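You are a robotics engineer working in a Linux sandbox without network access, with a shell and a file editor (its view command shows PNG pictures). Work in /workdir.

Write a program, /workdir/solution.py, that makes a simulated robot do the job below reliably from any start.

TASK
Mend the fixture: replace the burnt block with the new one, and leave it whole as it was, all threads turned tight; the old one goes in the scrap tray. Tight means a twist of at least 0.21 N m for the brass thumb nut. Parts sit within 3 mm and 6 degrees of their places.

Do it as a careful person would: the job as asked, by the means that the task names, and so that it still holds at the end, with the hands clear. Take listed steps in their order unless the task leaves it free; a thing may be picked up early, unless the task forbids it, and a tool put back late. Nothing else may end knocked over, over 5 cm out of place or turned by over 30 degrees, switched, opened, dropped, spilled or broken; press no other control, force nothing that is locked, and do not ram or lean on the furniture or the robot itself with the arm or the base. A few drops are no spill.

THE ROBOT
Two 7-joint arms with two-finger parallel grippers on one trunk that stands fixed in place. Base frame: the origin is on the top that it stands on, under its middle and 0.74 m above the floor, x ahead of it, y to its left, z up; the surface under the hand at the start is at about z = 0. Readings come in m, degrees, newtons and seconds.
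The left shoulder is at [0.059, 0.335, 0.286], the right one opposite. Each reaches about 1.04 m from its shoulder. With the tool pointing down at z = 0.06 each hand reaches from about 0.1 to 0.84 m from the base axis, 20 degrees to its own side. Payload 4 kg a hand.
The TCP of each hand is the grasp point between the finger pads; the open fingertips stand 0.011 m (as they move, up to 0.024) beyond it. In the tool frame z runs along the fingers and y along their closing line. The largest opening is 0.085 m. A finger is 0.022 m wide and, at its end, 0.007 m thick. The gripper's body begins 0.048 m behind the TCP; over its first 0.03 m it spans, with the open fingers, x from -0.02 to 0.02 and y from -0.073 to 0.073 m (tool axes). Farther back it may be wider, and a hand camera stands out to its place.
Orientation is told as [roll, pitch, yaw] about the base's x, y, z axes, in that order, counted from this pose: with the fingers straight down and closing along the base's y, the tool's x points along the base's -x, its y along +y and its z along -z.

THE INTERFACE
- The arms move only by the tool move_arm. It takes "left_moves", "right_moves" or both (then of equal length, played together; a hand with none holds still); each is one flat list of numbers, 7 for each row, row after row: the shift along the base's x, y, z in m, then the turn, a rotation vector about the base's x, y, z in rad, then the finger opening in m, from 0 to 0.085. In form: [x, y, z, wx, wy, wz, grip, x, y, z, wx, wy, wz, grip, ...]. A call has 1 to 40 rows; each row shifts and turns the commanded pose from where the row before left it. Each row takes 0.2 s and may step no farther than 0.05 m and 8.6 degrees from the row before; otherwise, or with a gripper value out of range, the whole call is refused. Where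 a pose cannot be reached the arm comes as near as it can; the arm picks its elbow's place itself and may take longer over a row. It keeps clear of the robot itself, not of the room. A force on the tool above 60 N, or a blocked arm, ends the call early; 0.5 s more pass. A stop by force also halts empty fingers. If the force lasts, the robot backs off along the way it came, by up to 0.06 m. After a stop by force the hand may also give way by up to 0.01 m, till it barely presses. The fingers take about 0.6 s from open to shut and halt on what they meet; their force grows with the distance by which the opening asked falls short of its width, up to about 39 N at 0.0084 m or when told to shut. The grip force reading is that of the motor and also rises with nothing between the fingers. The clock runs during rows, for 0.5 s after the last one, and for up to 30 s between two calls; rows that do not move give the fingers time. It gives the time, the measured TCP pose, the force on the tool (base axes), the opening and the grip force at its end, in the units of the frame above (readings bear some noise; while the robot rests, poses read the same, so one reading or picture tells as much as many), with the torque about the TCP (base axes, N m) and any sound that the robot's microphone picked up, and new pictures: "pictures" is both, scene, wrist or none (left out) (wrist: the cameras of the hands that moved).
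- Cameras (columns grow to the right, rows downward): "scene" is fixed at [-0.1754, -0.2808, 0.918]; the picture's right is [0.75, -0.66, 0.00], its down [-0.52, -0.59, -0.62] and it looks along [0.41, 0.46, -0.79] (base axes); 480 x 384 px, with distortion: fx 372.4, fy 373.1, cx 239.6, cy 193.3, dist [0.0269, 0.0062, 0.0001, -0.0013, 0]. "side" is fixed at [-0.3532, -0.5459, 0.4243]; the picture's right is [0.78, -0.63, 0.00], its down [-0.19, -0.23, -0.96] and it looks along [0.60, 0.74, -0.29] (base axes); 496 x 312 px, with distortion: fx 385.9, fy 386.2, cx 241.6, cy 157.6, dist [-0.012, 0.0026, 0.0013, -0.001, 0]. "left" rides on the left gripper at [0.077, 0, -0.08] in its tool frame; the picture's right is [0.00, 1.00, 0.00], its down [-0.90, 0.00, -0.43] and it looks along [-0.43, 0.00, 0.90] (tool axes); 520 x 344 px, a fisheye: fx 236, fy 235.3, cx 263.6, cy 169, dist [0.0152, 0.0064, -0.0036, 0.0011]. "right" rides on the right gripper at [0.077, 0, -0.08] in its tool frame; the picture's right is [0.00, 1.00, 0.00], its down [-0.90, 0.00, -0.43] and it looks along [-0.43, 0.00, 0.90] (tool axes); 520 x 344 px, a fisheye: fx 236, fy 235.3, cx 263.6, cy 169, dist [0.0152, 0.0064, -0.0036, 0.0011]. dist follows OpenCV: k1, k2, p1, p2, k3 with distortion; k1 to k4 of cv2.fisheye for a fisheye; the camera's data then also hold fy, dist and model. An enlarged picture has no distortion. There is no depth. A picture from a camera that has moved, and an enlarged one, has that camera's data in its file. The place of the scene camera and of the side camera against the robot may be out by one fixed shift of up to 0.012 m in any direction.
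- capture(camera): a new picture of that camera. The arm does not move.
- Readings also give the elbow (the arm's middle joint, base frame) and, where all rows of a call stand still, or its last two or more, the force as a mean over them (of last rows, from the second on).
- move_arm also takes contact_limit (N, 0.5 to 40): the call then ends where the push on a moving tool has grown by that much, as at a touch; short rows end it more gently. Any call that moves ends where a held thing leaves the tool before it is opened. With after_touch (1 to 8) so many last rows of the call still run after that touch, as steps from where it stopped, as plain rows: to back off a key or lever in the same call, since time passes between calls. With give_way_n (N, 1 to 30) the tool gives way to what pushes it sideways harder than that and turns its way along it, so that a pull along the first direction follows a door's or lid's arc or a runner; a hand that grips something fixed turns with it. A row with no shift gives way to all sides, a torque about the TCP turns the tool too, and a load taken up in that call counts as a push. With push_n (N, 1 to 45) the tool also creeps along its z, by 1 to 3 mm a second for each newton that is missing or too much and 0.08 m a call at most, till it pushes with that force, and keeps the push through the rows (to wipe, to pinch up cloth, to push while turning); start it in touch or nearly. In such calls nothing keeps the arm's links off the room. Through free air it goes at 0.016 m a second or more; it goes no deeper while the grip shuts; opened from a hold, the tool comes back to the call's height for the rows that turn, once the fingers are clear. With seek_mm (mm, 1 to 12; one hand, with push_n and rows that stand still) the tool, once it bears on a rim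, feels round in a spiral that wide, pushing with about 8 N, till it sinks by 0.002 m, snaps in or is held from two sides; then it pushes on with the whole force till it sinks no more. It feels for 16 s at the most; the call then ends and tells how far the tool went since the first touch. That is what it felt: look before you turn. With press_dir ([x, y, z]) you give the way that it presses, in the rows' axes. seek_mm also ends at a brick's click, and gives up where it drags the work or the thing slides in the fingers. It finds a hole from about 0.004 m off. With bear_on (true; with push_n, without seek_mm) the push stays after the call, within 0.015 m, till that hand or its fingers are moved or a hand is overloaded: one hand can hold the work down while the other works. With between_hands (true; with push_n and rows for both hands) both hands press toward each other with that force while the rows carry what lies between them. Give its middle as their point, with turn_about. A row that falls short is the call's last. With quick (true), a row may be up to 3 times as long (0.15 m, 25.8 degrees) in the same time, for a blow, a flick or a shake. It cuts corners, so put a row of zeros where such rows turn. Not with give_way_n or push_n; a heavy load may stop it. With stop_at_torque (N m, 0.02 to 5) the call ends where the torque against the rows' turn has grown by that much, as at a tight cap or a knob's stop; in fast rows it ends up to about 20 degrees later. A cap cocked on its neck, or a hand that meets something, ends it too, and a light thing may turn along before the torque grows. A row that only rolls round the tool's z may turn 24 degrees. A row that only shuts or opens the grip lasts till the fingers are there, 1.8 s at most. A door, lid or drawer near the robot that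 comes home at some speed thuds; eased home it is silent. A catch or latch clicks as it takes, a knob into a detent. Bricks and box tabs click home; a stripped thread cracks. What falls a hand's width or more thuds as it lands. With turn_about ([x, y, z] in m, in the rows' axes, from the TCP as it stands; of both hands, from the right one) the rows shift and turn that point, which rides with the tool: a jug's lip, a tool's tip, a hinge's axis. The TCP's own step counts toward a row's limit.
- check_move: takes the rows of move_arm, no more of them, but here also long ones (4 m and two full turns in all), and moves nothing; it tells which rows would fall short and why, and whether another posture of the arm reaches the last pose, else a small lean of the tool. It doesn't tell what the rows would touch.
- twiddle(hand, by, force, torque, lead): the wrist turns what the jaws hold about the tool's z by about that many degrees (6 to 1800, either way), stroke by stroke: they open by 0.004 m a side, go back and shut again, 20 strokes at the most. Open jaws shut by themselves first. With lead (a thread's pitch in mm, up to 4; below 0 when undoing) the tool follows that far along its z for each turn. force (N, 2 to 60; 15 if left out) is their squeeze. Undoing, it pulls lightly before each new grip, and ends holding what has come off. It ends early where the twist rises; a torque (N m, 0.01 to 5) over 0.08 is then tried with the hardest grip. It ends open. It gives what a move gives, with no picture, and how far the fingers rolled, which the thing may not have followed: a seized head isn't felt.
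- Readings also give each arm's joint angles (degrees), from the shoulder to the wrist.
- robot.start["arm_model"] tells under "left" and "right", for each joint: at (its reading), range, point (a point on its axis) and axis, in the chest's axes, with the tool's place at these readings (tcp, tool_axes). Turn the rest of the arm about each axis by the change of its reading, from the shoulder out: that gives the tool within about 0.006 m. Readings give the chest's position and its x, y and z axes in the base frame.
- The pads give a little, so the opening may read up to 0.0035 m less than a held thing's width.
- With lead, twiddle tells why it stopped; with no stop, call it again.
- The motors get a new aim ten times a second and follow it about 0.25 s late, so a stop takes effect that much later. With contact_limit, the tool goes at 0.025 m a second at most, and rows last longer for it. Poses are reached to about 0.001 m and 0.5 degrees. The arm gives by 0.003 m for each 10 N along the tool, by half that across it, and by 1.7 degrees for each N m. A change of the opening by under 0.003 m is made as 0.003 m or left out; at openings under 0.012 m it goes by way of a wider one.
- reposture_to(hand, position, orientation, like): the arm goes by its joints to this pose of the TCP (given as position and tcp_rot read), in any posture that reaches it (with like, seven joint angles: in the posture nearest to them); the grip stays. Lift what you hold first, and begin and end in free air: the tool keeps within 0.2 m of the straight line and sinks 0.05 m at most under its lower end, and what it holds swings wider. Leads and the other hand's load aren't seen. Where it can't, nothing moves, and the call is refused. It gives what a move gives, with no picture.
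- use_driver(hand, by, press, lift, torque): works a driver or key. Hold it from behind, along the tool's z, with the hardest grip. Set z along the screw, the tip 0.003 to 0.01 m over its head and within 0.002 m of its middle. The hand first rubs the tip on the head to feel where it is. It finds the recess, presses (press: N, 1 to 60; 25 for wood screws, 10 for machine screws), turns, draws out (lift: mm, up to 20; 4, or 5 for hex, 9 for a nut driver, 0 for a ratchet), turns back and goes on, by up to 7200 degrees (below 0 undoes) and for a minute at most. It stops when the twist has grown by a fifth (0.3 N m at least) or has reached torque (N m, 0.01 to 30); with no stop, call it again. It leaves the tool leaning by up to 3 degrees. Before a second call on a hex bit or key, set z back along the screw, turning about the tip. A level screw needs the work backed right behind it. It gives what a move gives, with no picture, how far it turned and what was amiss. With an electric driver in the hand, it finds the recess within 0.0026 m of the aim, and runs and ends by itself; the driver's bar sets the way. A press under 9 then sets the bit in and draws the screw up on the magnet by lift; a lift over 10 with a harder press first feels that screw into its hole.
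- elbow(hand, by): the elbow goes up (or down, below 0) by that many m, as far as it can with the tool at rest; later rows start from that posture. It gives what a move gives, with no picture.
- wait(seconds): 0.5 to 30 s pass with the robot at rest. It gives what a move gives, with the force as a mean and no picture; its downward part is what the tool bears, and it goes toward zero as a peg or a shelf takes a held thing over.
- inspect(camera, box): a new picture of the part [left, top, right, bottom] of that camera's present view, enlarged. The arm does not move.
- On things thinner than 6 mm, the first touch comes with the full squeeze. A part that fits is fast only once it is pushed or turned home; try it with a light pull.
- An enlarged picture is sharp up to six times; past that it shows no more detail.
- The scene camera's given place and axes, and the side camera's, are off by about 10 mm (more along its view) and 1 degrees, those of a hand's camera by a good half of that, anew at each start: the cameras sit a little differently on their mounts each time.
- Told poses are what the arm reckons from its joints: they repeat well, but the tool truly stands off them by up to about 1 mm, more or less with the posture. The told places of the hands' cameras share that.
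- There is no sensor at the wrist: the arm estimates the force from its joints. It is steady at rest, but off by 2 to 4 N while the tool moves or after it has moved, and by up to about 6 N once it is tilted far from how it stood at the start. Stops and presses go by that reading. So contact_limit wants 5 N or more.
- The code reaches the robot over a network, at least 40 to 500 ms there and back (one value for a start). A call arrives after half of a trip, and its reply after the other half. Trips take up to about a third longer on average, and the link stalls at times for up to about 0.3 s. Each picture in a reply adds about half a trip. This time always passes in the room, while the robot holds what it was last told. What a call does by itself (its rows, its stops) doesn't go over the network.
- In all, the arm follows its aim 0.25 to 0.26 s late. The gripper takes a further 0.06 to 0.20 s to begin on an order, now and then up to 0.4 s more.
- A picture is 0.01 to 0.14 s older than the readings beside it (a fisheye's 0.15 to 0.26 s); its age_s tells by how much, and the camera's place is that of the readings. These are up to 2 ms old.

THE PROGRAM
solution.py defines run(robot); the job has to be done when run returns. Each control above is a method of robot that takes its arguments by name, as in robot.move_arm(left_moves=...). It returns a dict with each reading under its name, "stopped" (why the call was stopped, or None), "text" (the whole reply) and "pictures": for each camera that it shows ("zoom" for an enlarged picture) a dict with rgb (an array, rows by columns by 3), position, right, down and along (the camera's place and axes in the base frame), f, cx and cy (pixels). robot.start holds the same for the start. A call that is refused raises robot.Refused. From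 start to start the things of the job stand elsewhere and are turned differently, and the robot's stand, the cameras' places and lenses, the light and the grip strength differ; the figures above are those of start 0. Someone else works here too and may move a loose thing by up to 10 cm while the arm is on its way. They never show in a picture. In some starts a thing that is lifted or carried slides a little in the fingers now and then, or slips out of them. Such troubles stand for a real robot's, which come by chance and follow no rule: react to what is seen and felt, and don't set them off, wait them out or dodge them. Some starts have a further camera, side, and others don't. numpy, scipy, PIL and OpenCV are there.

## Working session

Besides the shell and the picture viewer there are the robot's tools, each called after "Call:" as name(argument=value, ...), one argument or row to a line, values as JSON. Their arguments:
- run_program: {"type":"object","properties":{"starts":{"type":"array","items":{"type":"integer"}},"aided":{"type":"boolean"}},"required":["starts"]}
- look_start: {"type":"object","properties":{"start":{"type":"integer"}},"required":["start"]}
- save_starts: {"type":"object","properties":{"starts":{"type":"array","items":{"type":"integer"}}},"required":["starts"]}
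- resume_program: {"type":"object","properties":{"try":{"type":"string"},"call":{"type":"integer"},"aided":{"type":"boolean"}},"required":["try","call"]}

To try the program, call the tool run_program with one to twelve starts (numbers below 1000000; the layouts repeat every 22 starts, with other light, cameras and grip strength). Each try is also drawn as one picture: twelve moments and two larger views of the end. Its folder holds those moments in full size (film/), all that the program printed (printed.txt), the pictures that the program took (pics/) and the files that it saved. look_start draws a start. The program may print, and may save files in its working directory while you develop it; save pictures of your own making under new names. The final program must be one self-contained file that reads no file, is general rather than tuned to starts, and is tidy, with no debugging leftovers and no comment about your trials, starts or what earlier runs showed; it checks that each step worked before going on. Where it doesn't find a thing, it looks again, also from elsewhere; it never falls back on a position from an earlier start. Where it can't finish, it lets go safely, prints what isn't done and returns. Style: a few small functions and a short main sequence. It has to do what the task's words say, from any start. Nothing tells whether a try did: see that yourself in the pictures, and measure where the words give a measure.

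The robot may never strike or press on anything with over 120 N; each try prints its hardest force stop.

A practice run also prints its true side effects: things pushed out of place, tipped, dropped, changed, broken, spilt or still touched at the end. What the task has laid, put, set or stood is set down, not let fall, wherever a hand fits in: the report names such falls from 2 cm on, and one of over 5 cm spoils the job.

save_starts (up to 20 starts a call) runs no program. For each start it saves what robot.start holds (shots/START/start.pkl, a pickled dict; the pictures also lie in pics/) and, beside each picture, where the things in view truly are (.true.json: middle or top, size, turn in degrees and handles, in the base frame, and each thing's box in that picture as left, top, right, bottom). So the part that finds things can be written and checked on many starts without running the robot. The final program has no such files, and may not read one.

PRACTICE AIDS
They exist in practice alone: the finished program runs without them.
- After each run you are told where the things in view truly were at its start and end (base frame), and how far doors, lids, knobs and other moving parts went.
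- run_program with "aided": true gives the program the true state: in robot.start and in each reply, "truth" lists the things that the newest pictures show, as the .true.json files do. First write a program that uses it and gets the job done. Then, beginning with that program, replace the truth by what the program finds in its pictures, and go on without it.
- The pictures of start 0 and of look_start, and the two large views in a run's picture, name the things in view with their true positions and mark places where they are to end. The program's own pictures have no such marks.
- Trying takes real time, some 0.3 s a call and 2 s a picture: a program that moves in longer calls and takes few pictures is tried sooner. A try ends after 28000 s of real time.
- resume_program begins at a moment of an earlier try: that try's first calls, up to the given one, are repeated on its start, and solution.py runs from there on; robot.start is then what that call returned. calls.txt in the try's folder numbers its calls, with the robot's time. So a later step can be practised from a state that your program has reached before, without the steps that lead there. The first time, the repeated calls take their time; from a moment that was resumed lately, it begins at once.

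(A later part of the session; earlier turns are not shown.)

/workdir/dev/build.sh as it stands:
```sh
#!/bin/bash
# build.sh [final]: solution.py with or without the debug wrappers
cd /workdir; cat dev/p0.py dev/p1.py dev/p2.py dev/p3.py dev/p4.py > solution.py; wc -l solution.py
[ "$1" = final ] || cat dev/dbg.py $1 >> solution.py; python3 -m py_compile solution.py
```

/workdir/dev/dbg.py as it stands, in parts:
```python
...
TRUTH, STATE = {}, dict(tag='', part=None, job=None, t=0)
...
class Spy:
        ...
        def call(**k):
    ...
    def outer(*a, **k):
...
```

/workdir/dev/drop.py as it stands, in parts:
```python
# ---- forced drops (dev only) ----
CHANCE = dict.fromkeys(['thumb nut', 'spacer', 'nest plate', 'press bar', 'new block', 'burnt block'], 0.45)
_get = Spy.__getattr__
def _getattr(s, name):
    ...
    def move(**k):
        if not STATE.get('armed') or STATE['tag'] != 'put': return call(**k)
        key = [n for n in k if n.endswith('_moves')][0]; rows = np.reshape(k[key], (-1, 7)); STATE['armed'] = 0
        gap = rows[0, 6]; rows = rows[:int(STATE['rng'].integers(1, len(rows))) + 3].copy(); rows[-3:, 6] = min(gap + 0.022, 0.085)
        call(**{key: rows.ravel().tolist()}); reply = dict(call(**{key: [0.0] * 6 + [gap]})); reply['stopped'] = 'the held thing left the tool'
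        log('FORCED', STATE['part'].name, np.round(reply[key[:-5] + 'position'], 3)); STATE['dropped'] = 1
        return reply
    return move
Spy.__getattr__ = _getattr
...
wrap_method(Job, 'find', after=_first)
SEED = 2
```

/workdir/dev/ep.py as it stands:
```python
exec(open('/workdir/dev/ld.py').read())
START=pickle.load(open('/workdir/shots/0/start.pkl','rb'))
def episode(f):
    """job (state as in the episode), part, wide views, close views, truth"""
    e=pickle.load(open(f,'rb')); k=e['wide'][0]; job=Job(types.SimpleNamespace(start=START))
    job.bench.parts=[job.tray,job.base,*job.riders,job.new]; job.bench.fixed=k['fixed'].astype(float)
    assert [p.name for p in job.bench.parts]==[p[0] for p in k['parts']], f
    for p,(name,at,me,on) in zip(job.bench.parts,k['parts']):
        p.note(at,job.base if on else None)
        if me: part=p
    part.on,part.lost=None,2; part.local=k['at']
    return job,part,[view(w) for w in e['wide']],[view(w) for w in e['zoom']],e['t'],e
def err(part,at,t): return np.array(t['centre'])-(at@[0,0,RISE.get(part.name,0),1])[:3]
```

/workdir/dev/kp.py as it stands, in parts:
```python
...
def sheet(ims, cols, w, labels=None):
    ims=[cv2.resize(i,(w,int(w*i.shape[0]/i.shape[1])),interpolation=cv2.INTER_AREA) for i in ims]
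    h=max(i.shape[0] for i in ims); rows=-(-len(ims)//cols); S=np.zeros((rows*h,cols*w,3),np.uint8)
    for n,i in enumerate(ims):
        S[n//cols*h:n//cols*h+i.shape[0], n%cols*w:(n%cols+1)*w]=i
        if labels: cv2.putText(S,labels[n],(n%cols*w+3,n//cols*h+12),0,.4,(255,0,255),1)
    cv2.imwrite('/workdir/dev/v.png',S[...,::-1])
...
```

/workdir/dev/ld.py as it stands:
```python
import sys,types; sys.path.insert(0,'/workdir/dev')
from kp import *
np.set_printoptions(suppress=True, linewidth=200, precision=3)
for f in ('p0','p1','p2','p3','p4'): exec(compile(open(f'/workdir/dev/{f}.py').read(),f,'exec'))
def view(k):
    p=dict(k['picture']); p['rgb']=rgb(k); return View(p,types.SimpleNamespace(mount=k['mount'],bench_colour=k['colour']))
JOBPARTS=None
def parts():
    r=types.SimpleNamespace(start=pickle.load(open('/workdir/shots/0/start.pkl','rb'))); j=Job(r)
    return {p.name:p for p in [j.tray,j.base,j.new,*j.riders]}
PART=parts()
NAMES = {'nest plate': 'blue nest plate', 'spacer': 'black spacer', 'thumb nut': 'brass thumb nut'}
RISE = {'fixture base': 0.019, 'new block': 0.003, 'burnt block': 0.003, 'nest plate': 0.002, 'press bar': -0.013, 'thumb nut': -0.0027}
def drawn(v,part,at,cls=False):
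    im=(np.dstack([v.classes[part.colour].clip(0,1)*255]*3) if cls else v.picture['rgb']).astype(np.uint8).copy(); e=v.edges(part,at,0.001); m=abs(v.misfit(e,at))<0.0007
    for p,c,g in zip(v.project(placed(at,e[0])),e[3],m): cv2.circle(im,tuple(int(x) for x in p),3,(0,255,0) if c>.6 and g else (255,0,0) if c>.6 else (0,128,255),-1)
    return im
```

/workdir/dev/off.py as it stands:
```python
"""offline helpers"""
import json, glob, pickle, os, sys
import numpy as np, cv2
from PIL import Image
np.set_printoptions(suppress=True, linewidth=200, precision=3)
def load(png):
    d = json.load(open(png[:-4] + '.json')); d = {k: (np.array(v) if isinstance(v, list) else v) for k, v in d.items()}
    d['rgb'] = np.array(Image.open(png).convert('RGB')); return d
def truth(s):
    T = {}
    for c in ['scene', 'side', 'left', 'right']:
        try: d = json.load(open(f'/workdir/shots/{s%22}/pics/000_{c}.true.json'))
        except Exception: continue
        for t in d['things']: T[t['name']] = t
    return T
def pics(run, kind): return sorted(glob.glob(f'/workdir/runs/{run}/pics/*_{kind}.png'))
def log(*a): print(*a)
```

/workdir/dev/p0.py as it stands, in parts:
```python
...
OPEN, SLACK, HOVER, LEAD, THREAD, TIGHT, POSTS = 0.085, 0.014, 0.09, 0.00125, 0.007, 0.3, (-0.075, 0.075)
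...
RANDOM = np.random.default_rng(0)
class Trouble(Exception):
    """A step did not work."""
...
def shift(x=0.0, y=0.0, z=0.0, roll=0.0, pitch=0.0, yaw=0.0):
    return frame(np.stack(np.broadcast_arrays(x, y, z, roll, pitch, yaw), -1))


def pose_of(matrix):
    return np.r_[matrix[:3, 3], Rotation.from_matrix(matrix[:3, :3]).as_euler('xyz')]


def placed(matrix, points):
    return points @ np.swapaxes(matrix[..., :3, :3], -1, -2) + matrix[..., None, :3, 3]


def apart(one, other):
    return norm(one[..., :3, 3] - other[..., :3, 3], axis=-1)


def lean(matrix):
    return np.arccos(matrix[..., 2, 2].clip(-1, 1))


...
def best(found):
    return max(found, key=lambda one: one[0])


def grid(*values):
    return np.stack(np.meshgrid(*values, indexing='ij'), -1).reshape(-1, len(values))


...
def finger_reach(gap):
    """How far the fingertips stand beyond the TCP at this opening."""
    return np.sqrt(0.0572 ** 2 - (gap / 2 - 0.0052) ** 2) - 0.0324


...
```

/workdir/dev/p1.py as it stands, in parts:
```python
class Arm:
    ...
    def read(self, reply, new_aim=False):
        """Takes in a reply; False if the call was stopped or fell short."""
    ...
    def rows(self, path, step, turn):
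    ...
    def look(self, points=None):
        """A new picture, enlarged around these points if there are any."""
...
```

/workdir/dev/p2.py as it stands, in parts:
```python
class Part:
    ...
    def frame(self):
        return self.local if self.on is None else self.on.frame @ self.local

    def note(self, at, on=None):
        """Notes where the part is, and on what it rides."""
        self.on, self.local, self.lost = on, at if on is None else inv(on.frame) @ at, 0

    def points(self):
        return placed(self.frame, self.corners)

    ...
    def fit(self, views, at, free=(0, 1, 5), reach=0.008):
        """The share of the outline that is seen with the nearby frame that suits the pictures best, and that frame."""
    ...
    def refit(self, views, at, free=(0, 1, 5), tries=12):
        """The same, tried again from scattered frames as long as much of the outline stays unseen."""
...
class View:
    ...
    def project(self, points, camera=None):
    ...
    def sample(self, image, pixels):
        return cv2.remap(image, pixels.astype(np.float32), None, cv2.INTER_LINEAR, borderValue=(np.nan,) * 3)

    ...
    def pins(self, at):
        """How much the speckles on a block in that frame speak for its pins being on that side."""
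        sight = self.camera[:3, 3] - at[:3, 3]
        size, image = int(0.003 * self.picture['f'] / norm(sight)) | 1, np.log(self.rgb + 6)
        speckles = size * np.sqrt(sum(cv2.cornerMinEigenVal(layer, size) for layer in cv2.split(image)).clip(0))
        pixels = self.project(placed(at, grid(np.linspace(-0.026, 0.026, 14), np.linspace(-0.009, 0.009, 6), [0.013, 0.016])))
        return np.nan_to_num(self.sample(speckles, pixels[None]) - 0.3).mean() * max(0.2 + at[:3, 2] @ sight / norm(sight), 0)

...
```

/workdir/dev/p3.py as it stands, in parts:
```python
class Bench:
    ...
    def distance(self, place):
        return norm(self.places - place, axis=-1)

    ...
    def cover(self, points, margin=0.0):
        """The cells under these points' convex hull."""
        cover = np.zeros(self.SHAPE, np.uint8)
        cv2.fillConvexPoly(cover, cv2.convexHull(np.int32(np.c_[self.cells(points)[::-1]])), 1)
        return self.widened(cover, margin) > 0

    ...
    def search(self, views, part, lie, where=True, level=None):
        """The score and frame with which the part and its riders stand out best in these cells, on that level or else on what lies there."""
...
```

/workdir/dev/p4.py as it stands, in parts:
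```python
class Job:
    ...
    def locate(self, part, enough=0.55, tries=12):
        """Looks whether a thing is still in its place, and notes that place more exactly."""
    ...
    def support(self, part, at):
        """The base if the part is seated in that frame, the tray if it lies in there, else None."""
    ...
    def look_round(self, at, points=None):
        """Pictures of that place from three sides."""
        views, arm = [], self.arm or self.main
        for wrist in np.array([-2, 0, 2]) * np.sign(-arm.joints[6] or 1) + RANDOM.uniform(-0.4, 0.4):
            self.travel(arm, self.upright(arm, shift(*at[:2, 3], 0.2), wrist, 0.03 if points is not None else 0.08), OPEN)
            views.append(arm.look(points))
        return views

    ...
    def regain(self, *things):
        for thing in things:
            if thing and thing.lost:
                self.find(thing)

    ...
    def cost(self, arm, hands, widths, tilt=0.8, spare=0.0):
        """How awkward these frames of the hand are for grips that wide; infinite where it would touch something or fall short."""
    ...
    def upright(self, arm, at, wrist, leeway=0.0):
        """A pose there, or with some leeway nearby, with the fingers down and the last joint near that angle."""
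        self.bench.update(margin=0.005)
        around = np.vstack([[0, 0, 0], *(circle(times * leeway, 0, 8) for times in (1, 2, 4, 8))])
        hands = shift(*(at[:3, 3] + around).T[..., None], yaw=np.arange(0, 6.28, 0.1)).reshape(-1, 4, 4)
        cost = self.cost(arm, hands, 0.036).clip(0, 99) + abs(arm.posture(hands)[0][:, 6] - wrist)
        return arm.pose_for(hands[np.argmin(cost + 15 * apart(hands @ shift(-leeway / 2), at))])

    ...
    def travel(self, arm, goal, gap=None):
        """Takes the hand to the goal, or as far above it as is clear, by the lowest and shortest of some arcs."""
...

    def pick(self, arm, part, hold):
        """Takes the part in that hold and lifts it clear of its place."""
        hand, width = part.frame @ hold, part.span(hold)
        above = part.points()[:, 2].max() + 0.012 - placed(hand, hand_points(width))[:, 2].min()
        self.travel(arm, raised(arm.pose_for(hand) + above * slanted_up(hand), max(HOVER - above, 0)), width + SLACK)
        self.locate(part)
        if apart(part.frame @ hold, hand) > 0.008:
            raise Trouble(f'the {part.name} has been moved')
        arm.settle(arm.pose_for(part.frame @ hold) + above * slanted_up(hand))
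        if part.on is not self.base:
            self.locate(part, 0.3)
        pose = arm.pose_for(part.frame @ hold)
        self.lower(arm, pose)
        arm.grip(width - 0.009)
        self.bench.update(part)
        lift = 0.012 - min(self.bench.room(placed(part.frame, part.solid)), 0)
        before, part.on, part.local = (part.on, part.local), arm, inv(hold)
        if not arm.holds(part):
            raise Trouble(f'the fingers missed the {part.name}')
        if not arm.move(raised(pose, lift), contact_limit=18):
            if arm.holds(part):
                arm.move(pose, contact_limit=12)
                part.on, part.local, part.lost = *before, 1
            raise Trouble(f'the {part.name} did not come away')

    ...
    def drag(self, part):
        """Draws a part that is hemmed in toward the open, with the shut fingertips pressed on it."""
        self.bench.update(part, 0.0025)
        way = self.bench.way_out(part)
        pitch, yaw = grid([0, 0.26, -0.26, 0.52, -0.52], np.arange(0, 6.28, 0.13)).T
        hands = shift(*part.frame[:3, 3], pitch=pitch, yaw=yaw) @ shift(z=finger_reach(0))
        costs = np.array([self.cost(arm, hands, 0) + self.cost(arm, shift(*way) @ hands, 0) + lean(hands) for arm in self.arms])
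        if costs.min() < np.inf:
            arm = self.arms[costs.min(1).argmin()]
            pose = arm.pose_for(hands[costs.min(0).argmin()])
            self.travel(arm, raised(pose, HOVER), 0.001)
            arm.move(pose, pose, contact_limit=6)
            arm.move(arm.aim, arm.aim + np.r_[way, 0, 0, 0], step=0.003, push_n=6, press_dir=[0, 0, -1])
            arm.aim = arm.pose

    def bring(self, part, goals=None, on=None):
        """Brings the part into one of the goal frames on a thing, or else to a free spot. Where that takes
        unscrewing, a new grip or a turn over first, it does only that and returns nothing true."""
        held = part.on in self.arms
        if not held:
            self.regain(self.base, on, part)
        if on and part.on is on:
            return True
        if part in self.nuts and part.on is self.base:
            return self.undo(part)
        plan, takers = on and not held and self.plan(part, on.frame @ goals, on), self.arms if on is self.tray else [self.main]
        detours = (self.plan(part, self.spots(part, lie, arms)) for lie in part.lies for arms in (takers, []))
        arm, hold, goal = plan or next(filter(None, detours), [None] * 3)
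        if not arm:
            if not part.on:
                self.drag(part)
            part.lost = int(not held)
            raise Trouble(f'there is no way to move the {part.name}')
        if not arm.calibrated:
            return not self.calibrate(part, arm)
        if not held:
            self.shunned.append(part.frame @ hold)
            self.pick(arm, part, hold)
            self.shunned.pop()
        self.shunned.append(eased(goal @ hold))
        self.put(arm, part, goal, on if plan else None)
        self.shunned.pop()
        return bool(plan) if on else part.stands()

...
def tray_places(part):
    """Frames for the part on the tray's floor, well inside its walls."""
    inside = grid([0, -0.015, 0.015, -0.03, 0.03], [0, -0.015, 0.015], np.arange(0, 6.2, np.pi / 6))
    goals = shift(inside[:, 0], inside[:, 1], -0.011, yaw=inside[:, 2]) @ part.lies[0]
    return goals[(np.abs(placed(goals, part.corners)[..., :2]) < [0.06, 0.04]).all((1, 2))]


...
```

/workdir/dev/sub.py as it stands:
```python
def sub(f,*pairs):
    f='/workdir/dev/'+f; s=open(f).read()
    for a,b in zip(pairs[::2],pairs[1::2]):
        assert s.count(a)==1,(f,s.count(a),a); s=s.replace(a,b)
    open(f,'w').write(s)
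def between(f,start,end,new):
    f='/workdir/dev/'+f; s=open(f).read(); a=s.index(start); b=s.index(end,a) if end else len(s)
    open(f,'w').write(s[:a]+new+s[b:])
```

```bash
cd /workdir/dev; cat > /tmp/e.py <<'E'
import sys; sys.path.insert(0,'/workdir/dev')
from sub import *
between('p4.py',"    def look_round(self","    def regain(self",'''    def look_round(self, at, points=None):
        """Pictures of that place from three sides, by the arm that is at work unless that is too far for it."""
        able = [self.arm or self.main] + [arm for arm in self.arms if arm.calibrated]
        views, arm = [], min(able, key=lambda arm: max(norm(at[:2, 3] - arm.shoulder[:2]), 0.75))
        for wrist in np.array([-2, 0, 2]) * np.sign(-arm.joints[6] or 1) + RANDOM.uniform(-0.4, 0.4):
            self.travel(arm, self.upright(arm, shift(*at[:2, 3], 0.2), wrist, 0.03 if points is not None else 0.08), OPEN)
            views.append(arm.look(points))
        return views

    def guesses(self, part, views, where):
        """Scores and frames for the part in each way that it may lie in these cells, and for its being caught on the fixture."""
        if part.seat is None or not self.arm.calibrated:
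            return [self.bench.search(views, part, part.lies[0], where)]
        level = (self.base.frame @ part.seat - part.lies[0])[2, 3] + 0.01
        return [*(self.bench.search(views, part, lie, where) for lie in part.lies),
                self.bench.search(views, part, part.lies[0], where & self.bench.cover(self.base.points(), 0.02), level)]

    def examine(self, part, views, at):
        """The frame that suits close pictures of a place best, a level one if that will do, and how much of the outline is seen."""
        guesses = self.guesses(part, views, self.bench.distance(at[:2, 3]) < 0.03 + norm(part.corners[0]))
        found = [part.refit(views, start, tries=6) for score, start in guesses if score > 0 or start is guesses[0][1]]
        if len(guesses) == 1:
            return found[0]
        found.append(part.fit(views, self.base.frame @ part.seat, (0, 1, 2, 5)))
        seen, at = best([(found[0][0] + 0.05, found[0][1]), *found])
        if seen < 0.75:
            leaning = best(part.refit(views, start, range(6), 30 // len(found)) for _, start in found)
            seen, at = best([(seen, at), (leaning[0] - 0.12, leaning[1])])
        if 'block' in part.name and sum(view.pins(at @ shift(roll=np.pi)) - view.pins(at) for view in views) > 0:
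            at = at @ shift(roll=np.pi)
        return seen, at

    def find(self, part):
        """Looks for a lost thing, first widely, then closely, and notes how it lies. Each new try looks from elsewhere."""
        bench, tries = self.bench, part.lost - 1
        part.lost += 1
        views = self.look_round(shift(*RANDOM.uniform(-0.05, 0.05, 2) * min(tries, 3)) @ part.frame)
        decoys = [bench.distance(decoy) > max(0.025, part.corners[:, 0].max() / 2) for decoy in self.decoys]
        near = best(self.guesses(part, views, np.all([bench.distance(part.frame[:2, 3]) < 0.2 + 0.1 * tries, *decoys], 0)))[1]
        seen, at = self.examine(part, self.look_round(near, placed(near, part.corners * 1.3)), near)
        if seen < max(0.6 - 0.08 * tries, 0.3) or placed(at, part.corners)[:, 2].min() < -0.005:
            self.decoys = [*self.decoys[-1:], near[:2, 3]]
            raise Trouble(f'the {part.name} is not to be seen')
        self.decoys = []
        part.note(at, self.support(part, at))

''')
E
python3 /tmp/e.py; cd ..; cat > dev/close.py <<'E'
exec(open('/workdir/dev/ep.py').read())
import time
for f in sorted(glob.glob(f'/tmp/eps/{sys.argv[1]}.pkl')):
    try: job,part,wide,close,t,e=episode(f)
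    except AssertionError: continue
    job.arm=job.arms[0]; job.arm.calibrated=True; b=job.bench
    score,near=best(job.guesses(part,wide,b.distance(part.frame[:2,3])<0.2)); d=err(part,near,t); ok=norm(d[:2])<0.02+0.3*norm(part.corners[0])
    out=f"{'ok ' if ok else 'BAD'} {f[9:-4]} {(np.array(t['centre'])*1000).astype(int)} tilt {t.get('tilt')} score {score:.2f}"
    if len(close)==3:
        v=close[1]; px=v.project(np.array([t['centre']]))[0]; inside=(px>0.15*np.array(v.rgb.shape[1::-1])).all() and (px<0.85*np.array(v.rgb.shape[1::-1])).all()
        if not inside:  # close views of some other place: where they look
            P=[v.camera[:3,3] for v in close]; D=[v.camera[:3,:3]@np.r_[(np.array(v.rgb.shape[1::-1])/2-[v.picture['cx'],v.picture['cy']])/v.picture['f'],1] for v in close]
            A=[np.eye(3)-np.outer(d,d)/(d@d) for d in D]; near=shift(*np.linalg.solve(sum(A),sum(a@p for a,p in zip(A,P))))
        elif not ok: near=shift(*t['centre'])
        t0=time.time(); seen,at=job.examine(part,close,near); d=err(part,at,t)
        out+=f" | {'here' if inside else 'junk'} seen {seen:.2f} lean {np.degrees(lean(at)):.0f} e {(d*1000).round().astype(int)} {time.time()-t0:.0f}s"
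    print(out,flush=True)
E
(python3 dev/close.py '026*' > /tmp/c1.txt 2>&1 &  python3 dev/close.py '02[7-9]*' > /tmp/c2.txt 2>&1; wait); cat /tmp/c1.txt /tmp/c2.txt > /tmp/c3.txt; grep -c ^ok /tmp/c3.txt; grep BAD /tmp/c3.txt | cut -c1-70; echo; grep junk /tmp/c3.txt | cut -d' ' -f2- | sed 's/\[.*| junk//;s/ e .*//' ; grep here /tmp/c3.txt | awk '{for(i=1;i<=NF;i++) if($i=="seen") print $(i+1), $0}' | sort -n | cut -d' ' -f3- | sed 's/  */ /g; s/score [0-9.]* | here//' | head -50
```

```text
Still running in the background as job /tmp/bash_jobs.1000/61775a9dda1a (pid 11018).
```

```bash
cat /tmp/bash_jobs.1000/61775a9dda1a/stdout | cut -c1-130; cat /tmp/bash_jobs.1000/61775a9dda1a/stderr; grep -c here /tmp/c3.txt
```

```text
115
BAD 029_66_021_bar [305 210  22] tilt 119 score 0.41 | here seen 0.39 
BAD 029_66_027_bar [305 210  22] tilt 119 score 0.42 | here seen 0.38 
BAD 029_71_058_spacer [242  64  93] tilt 97 score 0.27 | junk seen 0.1
BAD 029_71_064_spacer [242  64  93] tilt 97 score 0.40 | junk seen 0.1
BAD 029_74_029_bar [238 -35 103] tilt 90 score 0.37 | junk seen 0.43 l
BAD 029_74_035_bar [238 -35 103] tilt 90 score 0.29 | junk seen 0.42 l
BAD 029_75_032_spacer [159 117  93] tilt 82 score 0.46 | junk seen 0.5

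 026_35_152_spacer  seen 0.30 lean 90
 026_35_182_spacer  seen 0.23 lean 90
 026_46_135_bar  seen 0.18 lean 0
 026_46_141_bar  seen 0.52 lean 70
 026_46_161_bar  seen 0.46 lean 56
 029_68_052_spacer  seen 0.12 lean 90
 029_68_058_spacer  seen 0.15 lean 0
029_71_058_spacer  seen 0.11 lean 97
029_71_064_spacer  seen 0.15 lean 90
029_74_029_bar  seen 0.43 lean 49
029_74_035_bar  seen 0.42 lean 49
029_75_032_spacer  seen 0.55 lean 0
 029_75_038_spacer  seen 0.18 lean 90
 029_79_071_burnt  seen 0.33 lean 10
 029_85_015_nut  seen 0.16 lean 9
 026_35_068_bar [363 173 13] tilt 180  seen 0.15 lean 0 e [ 1 41 0] 11s
 029_85_021_nut [174 5 133] tilt 0  seen 0.16 lean 0 e [ 2 15 40] 10s
 026_35_074_bar [363 173 13] tilt 180  seen 0.24 lean 0 e [ 1 -2 0] 10s
029_66_027_bar [305 210 22] tilt 119  seen 0.38 lean 49 e [-76 8 11] 12s
029_66_021_bar [305 210 22] tilt 119  seen 0.39 lean 49 e [-77 5 11] 11s
 029_73_036_bar [313 194 13] tilt 180  seen 0.41 lean 5 e [ 0 2 11] 12s
 026_30_064_bar [257 168 29] tilt 176  seen 0.45 lean 3 e [ 0 -1 32] 12s
 029_73_030_bar [313 194 13] tilt 180  seen 0.47 lean 18 e [ 2 3 13] 14s
 026_35_216_burnt [ 245 -212 19] tilt 180  seen 0.50 lean 179 e [ 1 -1 2] 13s
 029_86_081_plate [160 77 116] tilt 10  seen 0.52 lean 11 e [1 0 0] 8s
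 026_35_176_spacer [ 222 -384 9] tilt 90  seen 0.53 lean 90 e [ 0 -1 -3] 6s
 026_35_210_burnt [ 245 -212 19] tilt 180  seen 0.53 lean 178 e [ 1 -1 1] 12s
 026_46_155_bar [144 566 126] tilt 7  seen 0.53 lean 8 e [1 0 1] 12s
 026_30_035_bar [265 139 13] tilt 180  seen 0.54 lean 3 e [-1 0 16] 11s
 026_30_029_bar [265 139 13] tilt 180  seen 0.55 lean 3 e [-1 0 16] 11s
 026_30_147_bar [258 167 13] tilt 180  seen 0.55 lean 2 e [-1 -1 16] 11s
 029_86_107_plate [230 19 21] tilt 39  seen 0.55 lean 42 e [0 1 0] 5s
 029_86_075_plate [160 77 116] tilt 10  seen 0.56 lean 12 e [0 1 1] 6s
 026_30_141_bar [258 167 13] tilt 180  seen 0.58 lean 3 e [ 0 -1 17] 11s
 026_35_146_spacer [252 -19 9] tilt 90  seen 0.58 lean 90 e [ 1 -1 -1] 8s
 029_73_098_burnt [256 46 67] tilt 0  seen 0.58 lean 12 e [ 4 0 -3] 14s
 026_31_027_nut [195 58 65] tilt 90  seen 0.60 lean 90 e [ 0 -1 0] 10s
 029_86_095_plate [224 6 26] tilt 63  seen 0.60 lean 62 e [0 0 0] 7s
 029_79_065_burnt [262 121 71] tilt 14  seen 0.61 lean 9 e [-1 0 -1] 12s
 029_73_091_burnt [256 46 67] tilt 0  seen 0.62 lean 14 e [ 4 0 -3] 15s
 026_31_021_nut [195 58 65] tilt 90  seen 0.63 lean 90 e [ 0 -1 0] 11s
 026_30_070_bar [257 168 29] tilt 176  seen 0.65 lean 2 e [ 0 -1 33] 9s
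 029_80_006_nut [309 3 60] tilt 180  seen 0.65 lean 20 e [1 0 2] 10s
 029_86_113_plate [230 19 21] tilt 39  seen 0.65 lean 42 e [ 0 1 -1] 5s
 026_37_056_burnt [236 -77 19] tilt 0  seen 0.67 lean 0 e [-1 1 0] 12s
 029_79_030_plate [86 22 18] tilt 7  seen 0.67 lean 8 e [-1 0 -1] 6s
 029_86_125_plate [236 31 6] tilt 0  seen 0.69 lean 0 e [0 1 0] 8s
 026_35_253_plate [183 119 72] tilt 37  seen 0.70 lean 39 e [0 0 0] 6s
 029_80_013_nut [309 3 60] tilt 180  seen 0.70 lean 177 e [ 1 -1 -2] 10s
 029_86_101_plate [224 6 26] tilt 63  seen 0.70 lean 63 e [1 1 1] 6s
 026_30_114_spacer [ 32 151 15] tilt 0  seen 0.71 lean 0 e [ 0 -1 0] 7s
 026_31_095_spacer [248 169 9] tilt 90  seen 0.71 lean 90 e [ 0 -1 -1] 7s
 026_54_190_burnt [202 -86 67] tilt 0  seen 0.71 lean 0 e [ 1 -1 0] 14s
 029_86_119_plate [236 31 6] tilt 0  seen 0.71 lean 0 e [0 1 0] 8s
 026_37_083_spacer [136 53 15] tilt 0  seen 0.72 lean 0 e [-1 1 0] 7s
 029_68_041_spacer [193 628 67] tilt 0  seen 0.72 lean 0 e [1 1 0] 8s
 026_54_083_spacer [ 102 -105 9] tilt 90  seen 0.73 lean 90 e [ 0 0 -1] 6s
 026_35_135_spacer [154 189 67] tilt 0  seen 0.74 lean 0 e [1 0 0] 9s
 029_79_036_plate [109 49 16] tilt 23  seen 0.75 lean 26 e [-2 1 -2] 6s
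 029_71_040_nut [187 300 13] tilt 90  seen 0.76 lean 90 e [1 0 0] 5s
 029_79_042_plate [93 66 6] tilt 0  seen 0.76 lean 0 e [0 1 0] 3s
 026_46_089_nut [255 694 8] tilt 0  seen 0.77 lean 26 e [ 0 2 -6] 7s
 028_76_020_spacer [210 138 15] tilt 0  seen 0.77 lean 0 e [1 0 0] 3s
 026_37_015_nut [317 -26 8] tilt 0  seen 0.78 lean 0 e [-1 1 0] 5s
 026_46_109_nut [151 781 8] tilt 0  seen 0.78 lean 0 e [1 0 0] 9s
106
```

```bash
cd /workdir; cat > /tmp/a.py <<'E'
exec(open('/workdir/dev/ep.py').read())
ims=[]
for f in ['029_73_024_bar','026_30_029_bar','026_30_064_bar','029_66_021_bar']:
    job,part,wide,close,t,e=episode(f'/tmp/eps/{f}.pkl'); print(t)
    ims+=[v.picture['rgb'] for v in close]
    if '73' in f:
        seen,at=part.refit(close,shift(*t['centre'][:2],0.0,yaw=np.radians(t['yaw'])),(0,1,2,5)); print(seen,pose_of(at))
        top=shift(*t['centre'][:2],0.0,yaw=np.radians(t['yaw'])); outs=[]
        for v in close:
            for z in (0.010,0.026):
                xs,ys=np.meshgrid(np.linspace(-.1,.1,800),np.linspace(-.025,.025,200))
                outs.append(np.nan_to_num(v.sample(v.picture['rgb'].astype(np.float32),v.project(placed(top,np.c_[xs.ravel(),ys.ravel(),0*xs.ravel()+z])).reshape(200,800,2))).astype(np.uint8))
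        cv2.imwrite('/workdir/dev/v2.png',np.vstack([np.hstack(outs[i:i+2]) for i in (0,2,4)])[...,::-1])
sheet(ims,6,260)
E
python3 /tmp/a.py
```

```text
{'name': 'press bar', 'centre': [0.327, 0.169, 0.013], 'size': [0.18, 0.036, 0.026], 'yaw': -55.0, 'tilt': 180, 'foot_top_z': [0.0, 0.026]}
0.94323486 [ 0.327  0.169  0.01   0.     0.    -0.965]
{'name': 'press bar', 'centre': [0.265, 0.139, 0.013], 'size': [0.18, 0.036, 0.026], 'yaw': -35.0, 'tilt': 180, 'foot_top_z': [0.0, 0.026]}
{'name': 'press bar', 'centre': [0.257, 0.168, 0.029], 'size': [0.18, 0.036, 0.026], 'yaw': -30.0, 'tilt': 176, 'foot_top_z': [0.014, 0.044]}
{'name': 'press bar', 'centre': [0.305, 0.21, 0.022], 'size': [0.18, 0.036, 0.026], 'yaw': -122.0, 'tilt': 119, 'foot_top_z': [0.0, 0.044]}
```

View /workdir/dev/v.png

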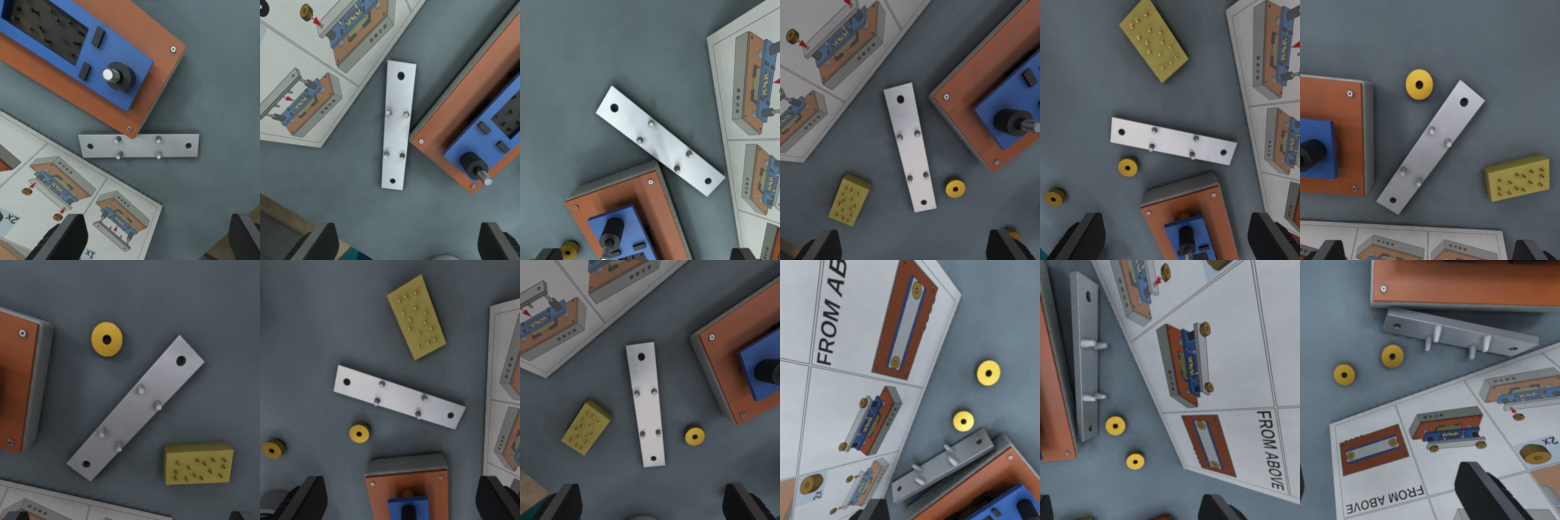

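View /workdir/dev/v2.png

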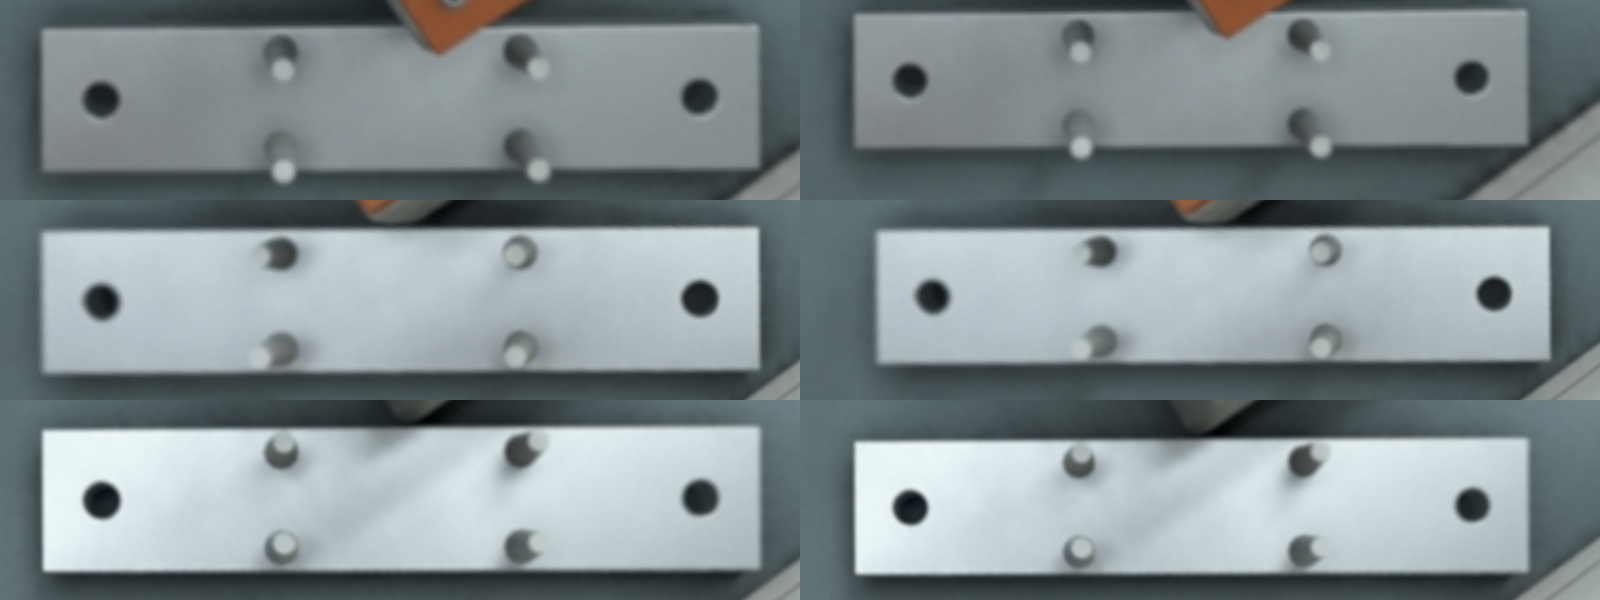

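```bash
cd /workdir; grep -l "^DROP" runs/0*/printed.txt | while read f; do echo $f $(grep ^DROP $f | cut -c6-); done; for r in $(grep -l "^DROP nest plate pick" runs/0*/printed.txt | cut -d/ -f2); do echo == $r; grep -B6 -A2 -m1 "left the tool" runs/$r/log.txt | sed 's/ q \[[^]]*\]//; s/  */ /g' | cut -c1-170; done; grep -h -o "press bar.*tilt [0-9]*" runs/0*/log.txt | sed 's/.*tilt //' | sort -n | uniq -c | tr '\n' ';'
```

```text
runs/016_start0/printed.txt nest plate 0.124
runs/016_start5/printed.txt thumb nut 0.167
runs/016_start8/printed.txt thumb nut 0.059
runs/020_start0/printed.txt thumb nut put [0.1693 0.1269 0.1355]
runs/020_start14/printed.txt thumb nut put [ 0.2753 -0.0387 0.1875]
runs/025_start26/printed.txt nest plate pick [0.1999 0.5772 0.1367]
runs/025_start33/printed.txt thumb nut put [0.2572 0.2056 0.1978]
runs/026_start35/printed.txt thumb nut undo [0.2321 0.0457 0.179 ] spacer put [ 0.2578 -0.3816 0.2379] spacer put [ 0.3047 -0.3662 0.0946] nest plate pick [0.1653 0.1507 0.0895]
runs/026_start46/printed.txt thumb nut pick [0.1503 0.7811 0.0401]
runs/028_start48/printed.txt new block put [0.2321 0.1231 0.1006]
runs/028_start76/printed.txt spacer put [0.2098 0.1445 0.1251] nest plate put [ 0.2081 -0.4521 0.1038]
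runs/029_start73/printed.txt burnt block put [0.0616 0.1666 0.0414]
runs/029_start86/printed.txt nest plate put [0.2015 0.0456 0.1867]
== 025_start26
 l 744 1053.9 [199.7 577. 118.2] [ 0.2 -0.1 -125.1] F [0.6 0.1 1.1] T -0.03 o 66.7 0.0 
 l 745 1054.9 [200.3 578.4 118.1] [ 0.2 0. -125.1] F [ 0.9 -0.3 -0.6] T -0.04 o 66.7 0.1 
 l 746 1055.9 [200.8 577.5 117.9] [ 0.2 0. -125.1] F [ 1. 0.1 -0.8] T -0.03 o 66.7 0.1 
 l 747 1057.2 [200. 577.7 99. ] [ -0.3 0.1 -125.1] F [-0.1 -1.3 1.6] T 0.08 o 66.7 0.2 
 l 748 1058.2 [200.1 577.7 99.3] [ -0.2 0.2 -125.1] F [-0.1 -1.3 1.6] T 0.09 o 66.7 0.1 
 l 749 1059.1 [200.4 577.5 99.4] [ -0.1 0.2 -125.1] F [ 2.5 -2.2 0.8] T 0.16 o 51.9 38.9 
 l 750 1061.1 [199.9 577.2 136.7] [ -0.2 0.2 -125.1] F [ 0.7 -0.2 -1.4] T 0.14 o 42.9 0.1 stopped in row 1 (left hand): the held thing left the tool
TROUBLE the nest plate did not come away | nest plate [200 577 120] lean 0 e [ 1.1 -0.3 -37.3] yaw 0.1 tilt 0
 l 751 1062.1 [200. 577.3 136.6] [ -0.2 0.2 -125.1] F [ 0.5 -0.2 -1.5] T 0.14 o 56.8 0.1 
== 026_start35
 r 587 942.3 [231.4 45.6 159. ] [ 0.1 0. 119.2] F [ 0. -1.7 -0.5] T 0.01 o 28.1 39.3 
 r 588 943.5 [231.3 45.7 159. ] [ 0.3 0.1 142.3] F [-1.8 -1.9 1.2] T -0.03 o 28.1 39.6 
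 r 589 944.6 [232.4 45.1 158.9] [ 0.3 0.1 142.3] F [-0.9 -0.2 -0.3] T -0.03 o 40.2 0.0 
 r 590 945.8 [232.2 45.6 159.2] [ 0.2 0. 119.2] F [ 0.2 -0.6 -0.7] T -0.01 o 40.2 0.1 
 r 591 946.9 [232. 45.5 159.1] [ 0.2 0.1 119.2] F [ 0.5 -0.6 -0.5] T -0.01 o 26.1 22.9 
 r 592 948.1 [231.7 45.5 159.4] [ 0.3 0.1 142. ] F [ 0. 0. -0.3] T -0.03 o 26.1 22.6 
 r 593 949.7 [232.1 45.7 179. ] [ 0.3 0.1 142.4] F [ 0. 0. -1.1] T -0.05 o 21.8 0.0 stopped in row 1 (right hand): the held thing left the tool
== bring thumb nut 949.7
plan 392 right from [0.23 0.05 0.18 0.01 0. 2.49] to [ 0.29 -0.03 0.03 0. 0. 1.96]
    890 0;     20 1;      1 4;    103 7;     68 8;     72 23;    246 90;    246 119;     37 176;      1 178;      3 179;    391 180;
```

```bash
cd /workdir; grep -H "^fit put 1" runs/02[0-9]_*/log.txt | python3 -c "
import sys,re,collections
n=collections.Counter(); s=collections.defaultdict(list)
for l in sys.stdin:
    m=re.match(r'runs/(\w+)/log.txt:fit put 1 ([a-z ]+) \[.*by \[(.*)\] seen ([\d.]+)',l)
    if not m: continue
    z=float(m[3].split()[2]); n[m[2]]+=1
    e=re.search(r' e \[(.*?)\]',l); ez=float(e[1].split()[2]) if e else 0
    if z+ez<-2.2 and abs(ez)<20: s[m[2]].append((m[1][:3]+'_'+m[1][9:],round(z+ez,1)))
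for k in n: print(k,n[k],len(s[k]),s[k][:30])
"
```

```text
new block 88 4 [('028_50', -4.2), ('028_76', -4.5), ('029_66', -8.5), ('029_86', -3.9)]
thumb nut 164 2 [('026_46', -5.2), ('026_46', -5.1)]
press bar 77 5 [('020_10', -2.8), ('025_25', -3.1), ('028_48', -2.6), ('028_62', -5.8), ('028_62', -4.9)]
spacer 138 0 []
nest plate 68 1 [('028_76', -3.3)]
burnt block 47 5 [('028_48', -7.0), ('028_62', -2.4), ('029_73', -10.6), ('029_79', -3.5), ('029_79', -2.7)]
```

```bash
cd /workdir/dev; cat > /tmp/e.py <<'E'
import sys; sys.path.insert(0,'/workdir/dev')
from sub import *
sub('p4.py',
'''    def pick(self, arm, part, hold):
        """Takes the part in that hold and lifts it clear of its place."""''',
'''    def pick(self, arm, part, hold, doubt):
        """Takes the part in that hold and lifts it clear of its place. Without doubt about that place, it may be out of sight."""''',
"""        self.locate(part)
        if apart(part.frame @ hold, hand) > 0.008:""",
"""        self.locate(part, 0.55 * doubt)
        if apart(part.frame @ hold, hand) > 0.008:""",
"""            self.locate(part, 0.3)
        pose =""","""            self.locate(part, 0.3 * doubt)
        pose =""",
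"""        held = part.on in self.arms
        if not held:
            self.regain""","""        held, doubt = part.on in self.arms, not part.lost
        if not held:
            self.regain""",
"self.pick(arm, part, hold)","self.pick(arm, part, hold, doubt)",
"""        pitch, yaw = grid([0, 0.26, -0.26, 0.52, -0.52], np.arange(0, 6.28, 0.13)).T
        hands = shift(*part.frame[:3, 3], pitch=pitch, yaw=yaw) @ shift(z=finger_reach(0))
        costs = np.array([self.cost(arm, hands, 0) + self.cost(arm, shift(*way) @ hands, 0) + lean(hands) for arm in self.arms])
""",
"""        along, pitch, yaw = grid([0, 0.6, -0.6, 0.9, -0.9], [0, 0.26, -0.26, 0.52, -0.52], np.arange(0, 6.28, 0.13)).T
        points = placed(part.frame, along[:, None] * [(np.ptp(part.corners[:, 0]) - part.width) / 2, 0, 0])
        hands = shift(*points.T, pitch=pitch, yaw=yaw) @ shift(z=finger_reach(0))
        costs = [self.cost(arm, hands, 0) + self.cost(arm, shift(*way) @ hands, 0) for arm in self.arms] + lean(hands) + 2 * abs(along)
""",
'''    """Frames for the part on the tray's floor, well inside its walls."""''','''    """Frames for the part on the tray's floor, any way up and well inside its walls."""''',
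"""    goals = shift(inside[:, 0], inside[:, 1], -0.011, yaw=inside[:, 2]) @ part.lies[0]
""","""    goals = np.vstack([shift(inside[:, 0], inside[:, 1], -0.011, yaw=inside[:, 2]) @ lie for lie in part.lies])
""")
E
python3 /tmp/e.py; cat dm.sh dropmock.py mockjob.py; grep -n "def plan" -A26 p4.py | head -5
```

```text
#!/bin/bash
cd /workdir; rm -f /tmp/dm*.txt; timeout 575 python3 dev/dropmock.py "$@" 2>&1 | sed 's/thumb nut//; s/the arm was stopped /stop/g; s/there is no clear wa/noclear/g; s/there is no way to m/noway/g; s/cpu [0-9]*//' | cut -c1-130
"""Planner-only test: drops parts at random places and lies, counts the steps to recover."""
import sys; sys.argv, ARGS = sys.argv[:1], sys.argv[1:]
exec(open('/workdir/dev/mock.py').read().split("def one(run)")[0])
NAMESEL, N, SEED = ARGS[1].split(','), int(ARGS[2]), int(ARGS[3]) if len(ARGS) > 3 else 0
class Stop(Exception): pass
def one(run):
    start=int(run.split('start')[1]); r=Robot(run,start); T=truth(start); rng=np.random.default_rng(start+SEED)
    job=Job(r); r.job=job; job.survey(); look=Arm.look
    for part,name in ((job.tray,'scrap tray'),(job.base,'fixture base'),(job.new,'new block')):
        t=T[name]; c=t.get('centre',t.get('top')); part.note(shift(c[0],c[1],yaw=np.radians(t['yaw']))@part.lies[0])
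    for a in job.arms: a.calibrated=True
    Job.locate=lambda *a:True; Arm.look=lambda s,points=None: None
    def find(self,part):
        if part.lost and STATE['troubles'][-1:] and 'no way' in STATE['troubles'][-1]:
            if not STATE.pop('dragged',0): STATE['troubles']+=['']; raise Stop()
        part.lost=0
    Job.find=find
    drag=Job.drag
    def drag2(self,part):
        t=STATE['t'],r.st['time']; drag(self,part)
        if r.st['time']>t[1]: self.bench.update(part,0.0025); w=self.bench.way_out(part); part.note(shift(*w*0.8)@part.frame); STATE['dragged']=1; log('DRAG',w.round(3)); r.events.append('drag')
    Job.drag=drag2
    job.travel(job.main,job.upright(job.main,job.base.frame@shift(z=0.19),0),OPEN); job.keep_room(); job.insist(job.stage,job.new)
    steps=[(p,) for p in [*job.nuts,job.bar,*job.spacers,job.plate]]+[(job.burnt,tray_places(job.burnt),job.tray)]+[(p,p.seat@p.turns,job.base) for p in [job.new,job.plate,*job.spacers,job.bar,*job.nuts]]
    out=[]
    for part,*where in steps:
        snap=lambda:[(p,p.on,p.local.copy()) for p in job.bench.parts]
        def restore(s):
            for p,on,l in s: p.on,p.local,p.lost=on,l,0
        a=part.frame; s0=snap(); job.insist(job.bring,part,*where); b=part.frame; s1=snap()
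        for _ in range(N*any(n in part.name for n in NAMESEL)):
            restore(s0); job.bench.update(part,0); lie=int(rng.integers(len(part.lies)))
            for _ in range(200):
                u=rng.random(); xy=a[:2,3]*u+b[:2,3]*(1-u)+rng.normal(0,0.04,2); F=shift(*xy,yaw=rng.uniform(0,6.28))@part.lies[lie]
                if job.bench.heights[job.bench.cover(placed(F,part.corners),0.002)].max()==0: break
            else: continue
            part.note(F); LOG.clear(); t=time.time(); STATE['troubles']=[]; r.events.clear()
            gap=ndimage.distance_transform_edt(job.bench.heights==0)[job.bench.cover(placed(F,part.corners))].min()*2.5
            try: job.insist(job.bring,part,*where); res='ok'
            except (Trouble,Stop) as e: res='FAIL '+str(e)[:24]
            n=sum(l.startswith('== bring') for l in LOG)
            out.append((part.name,lie,res,n,f"{start} {part.name} {'back' if where else 'off'} lie {lie} at {xy.round(3)} yaw {pose_of(F@inv(part.lies[lie]))[5]:.2f} gap {gap:.0f} n {n} {res} cpu {time.time()-t:.0f} {[x[:20] for x in STATE['troubles'][:2]]} {r.events[:4]}"))
            if res!='ok' or n>3 or r.events: open(f'/tmp/dm{start}_{len(out)}.txt','w').write(out[-1][-1]+'\n'+'\n'.join(LOG))
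            if part.on in job.arms or res!='ok': job.arm.reposture(job.arm.door(job.base.frame))
        restore(s1)
    return out
if __name__=='__main__':
    runs=[os.path.basename(d) for a in ARGS[0].split(',') for d in sorted(glob.glob('/workdir/runs/'+a))]; res=[]
    with Pool(2,maxtasksperchild=1) as p:
        for o in p.imap(one,runs):
            res+=o
            for x in o:
                if x[2]!='ok' or x[3]>4 or not x[-1].endswith('[]'): print(x[-1],flush=True)
    for key in sorted({x[:2] for x in res}): print(key,''.join(str(min(x[3],9)) if x[2]=='ok' else 'F' for x in res if x[:2]==key))
# exec: J = surveyed job for RUN with the true places
import sys; sys.path.insert(0,'/workdir/dev')
exec(open('/workdir/dev/mock.py').read().split("def one(run)")[0])
def surveyed(run):
    start=int(run.split('start')[1]); r=Robot(run,start); T=truth(start); J=Job(r); r.job=J; J.survey()
    for part,name in ((J.tray,'scrap tray'),(J.base,'fixture base'),(J.new,'new block')):
        t=T[name]; c=t.get('centre',t.get('top')); part.note(shift(c[0],c[1],yaw=np.radians(t['yaw']))@part.lies[0])
    return J
191:    def plan(self, part, goals, on=None):
192-        """The arm, hold and goal that move the part with the least tilt and travel; None if there are none."""
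193-        self.bench.update(part, 0.0025)
194-        held, fixture, found = part.on in self.arms, self.base in (on, part.on), [(-np.inf, None)]
195-        turns, holds = (part.turns[:1], inv(part.local)[None]) if held else (part.turns, part.holds)
```

```bash
cd /workdir/dev; cat > /tmp/e.py <<'E'
import sys; sys.path.insert(0,'/workdir/dev')
from sub import *
sub('drop.py',
"""CHANCE = dict.fromkeys(['thumb nut', 'spacer', 'nest plate', 'press bar', 'new block', 'burnt block'], 0.45)""",
"""CHANCE = {'thumb nut': 0.3, 'spacer': 0.3, 'nest plate': 0.75, 'press bar': 0.0, 'new block': 0.9, 'burnt block': 0.7}""",
"""        if not STATE.get('armed') or STATE['tag'] != 'put': return call(**k)
        key = [n for n in k if n.endswith('_moves')][0]; rows = np.reshape(k[key], (-1, 7)); STATE['armed'] = 0
        gap = rows[0, 6]; rows = rows[:int(STATE['rng'].integers(1, len(rows))) + 3].copy(); rows[-3:, 6] = min(gap + 0.022, 0.085)
""",
"""        key = [n for n in k if n.endswith('_moves')][0]; rows = np.reshape(k[key], (-1, 7))
        if not STATE.get('armed') or STATE['tag'] not in ('put', 'pick') or STATE['part'].on not in STATE['job'].arms: return call(**k)
        if STATE['rng'].random() > (0.45 if len(rows) > 3 and 'contact_limit' not in k else 0.15): return call(**k)
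        STATE['armed'] = 0; gap = rows[0, 6]; rows = np.vstack([rows, [[0] * 6 + [gap]] * 3])[:int(STATE['rng'].integers(1, len(rows) + 1)) + 3].copy(); rows[-3:, 6] = min(gap + 0.022, 0.085)
        if 'contact_limit' in k: rows[-3:, :6] = 0
""","SEED = 2","SEED = 3")
E
python3 /tmp/e.py; cd ..; cat dev/all.txt; grep -n "pick\|look_round\|Job\.\(find\|locate\)" dev/mock.py | head; timeout 560 python3 dev/mock.py 028_start48 028_start63 028_start50 028_start76 2>&1 | tail -8 | cut -c1-200; dev/build.sh dev/drop.py
```

```text
025_start22 025_start23 026_start46 025_start25 025_start26 025_start27 025_start28 025_start29 026_start30 026_start31 025_start32 025_start33 025_start34 026_start35 025_start36 026_start37 026_start38 019_start17 025_start40 026_start41 012_start21
13:        s.start=pickle.load(open(f'/workdir/shots/{start%22}/start.pkl','rb')); s.st=dict(s.start); s.run=run; s.job=None
70:    Job.__init__=init2; Job.calibrate=calibrate; Job.locate=lambda *a:True
48 rrllllllllllllll [30] ['8/-2', '7/-3', '6/-3', [275, 275]] [] rc 27 7 main le t 1186.0000000000007 troubles 0 [] cpu 53
63 llrrrrnrrrrrrrrrr ['-', 15] ['15/2', '8/-4', '15/-7', [275, 206]] [] rc 45 6 main ri t 1328.7999999999997 troubles 0 [] cpu 51
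50 lllrrrrrrrrrrrrrr [15, 15, 15, 30] ['15/-0', '8/-1', '12/6', [275, 275]] ['MAST'] rc 27 9 main ri t 1211.0000000000002 troubles 1 ['the arm was stopped on its way'] cpu 53
76 rrrrrnrnrnrrrrrrrrr [15, 15, '-', '-', '-'] ['9/2', '9/2', '16/-2', [275, 275]] [] rc 44 4 main ri t 1252.0 troubles 1 ['there is no clear way'] cpu 47
1008 solution.py
```

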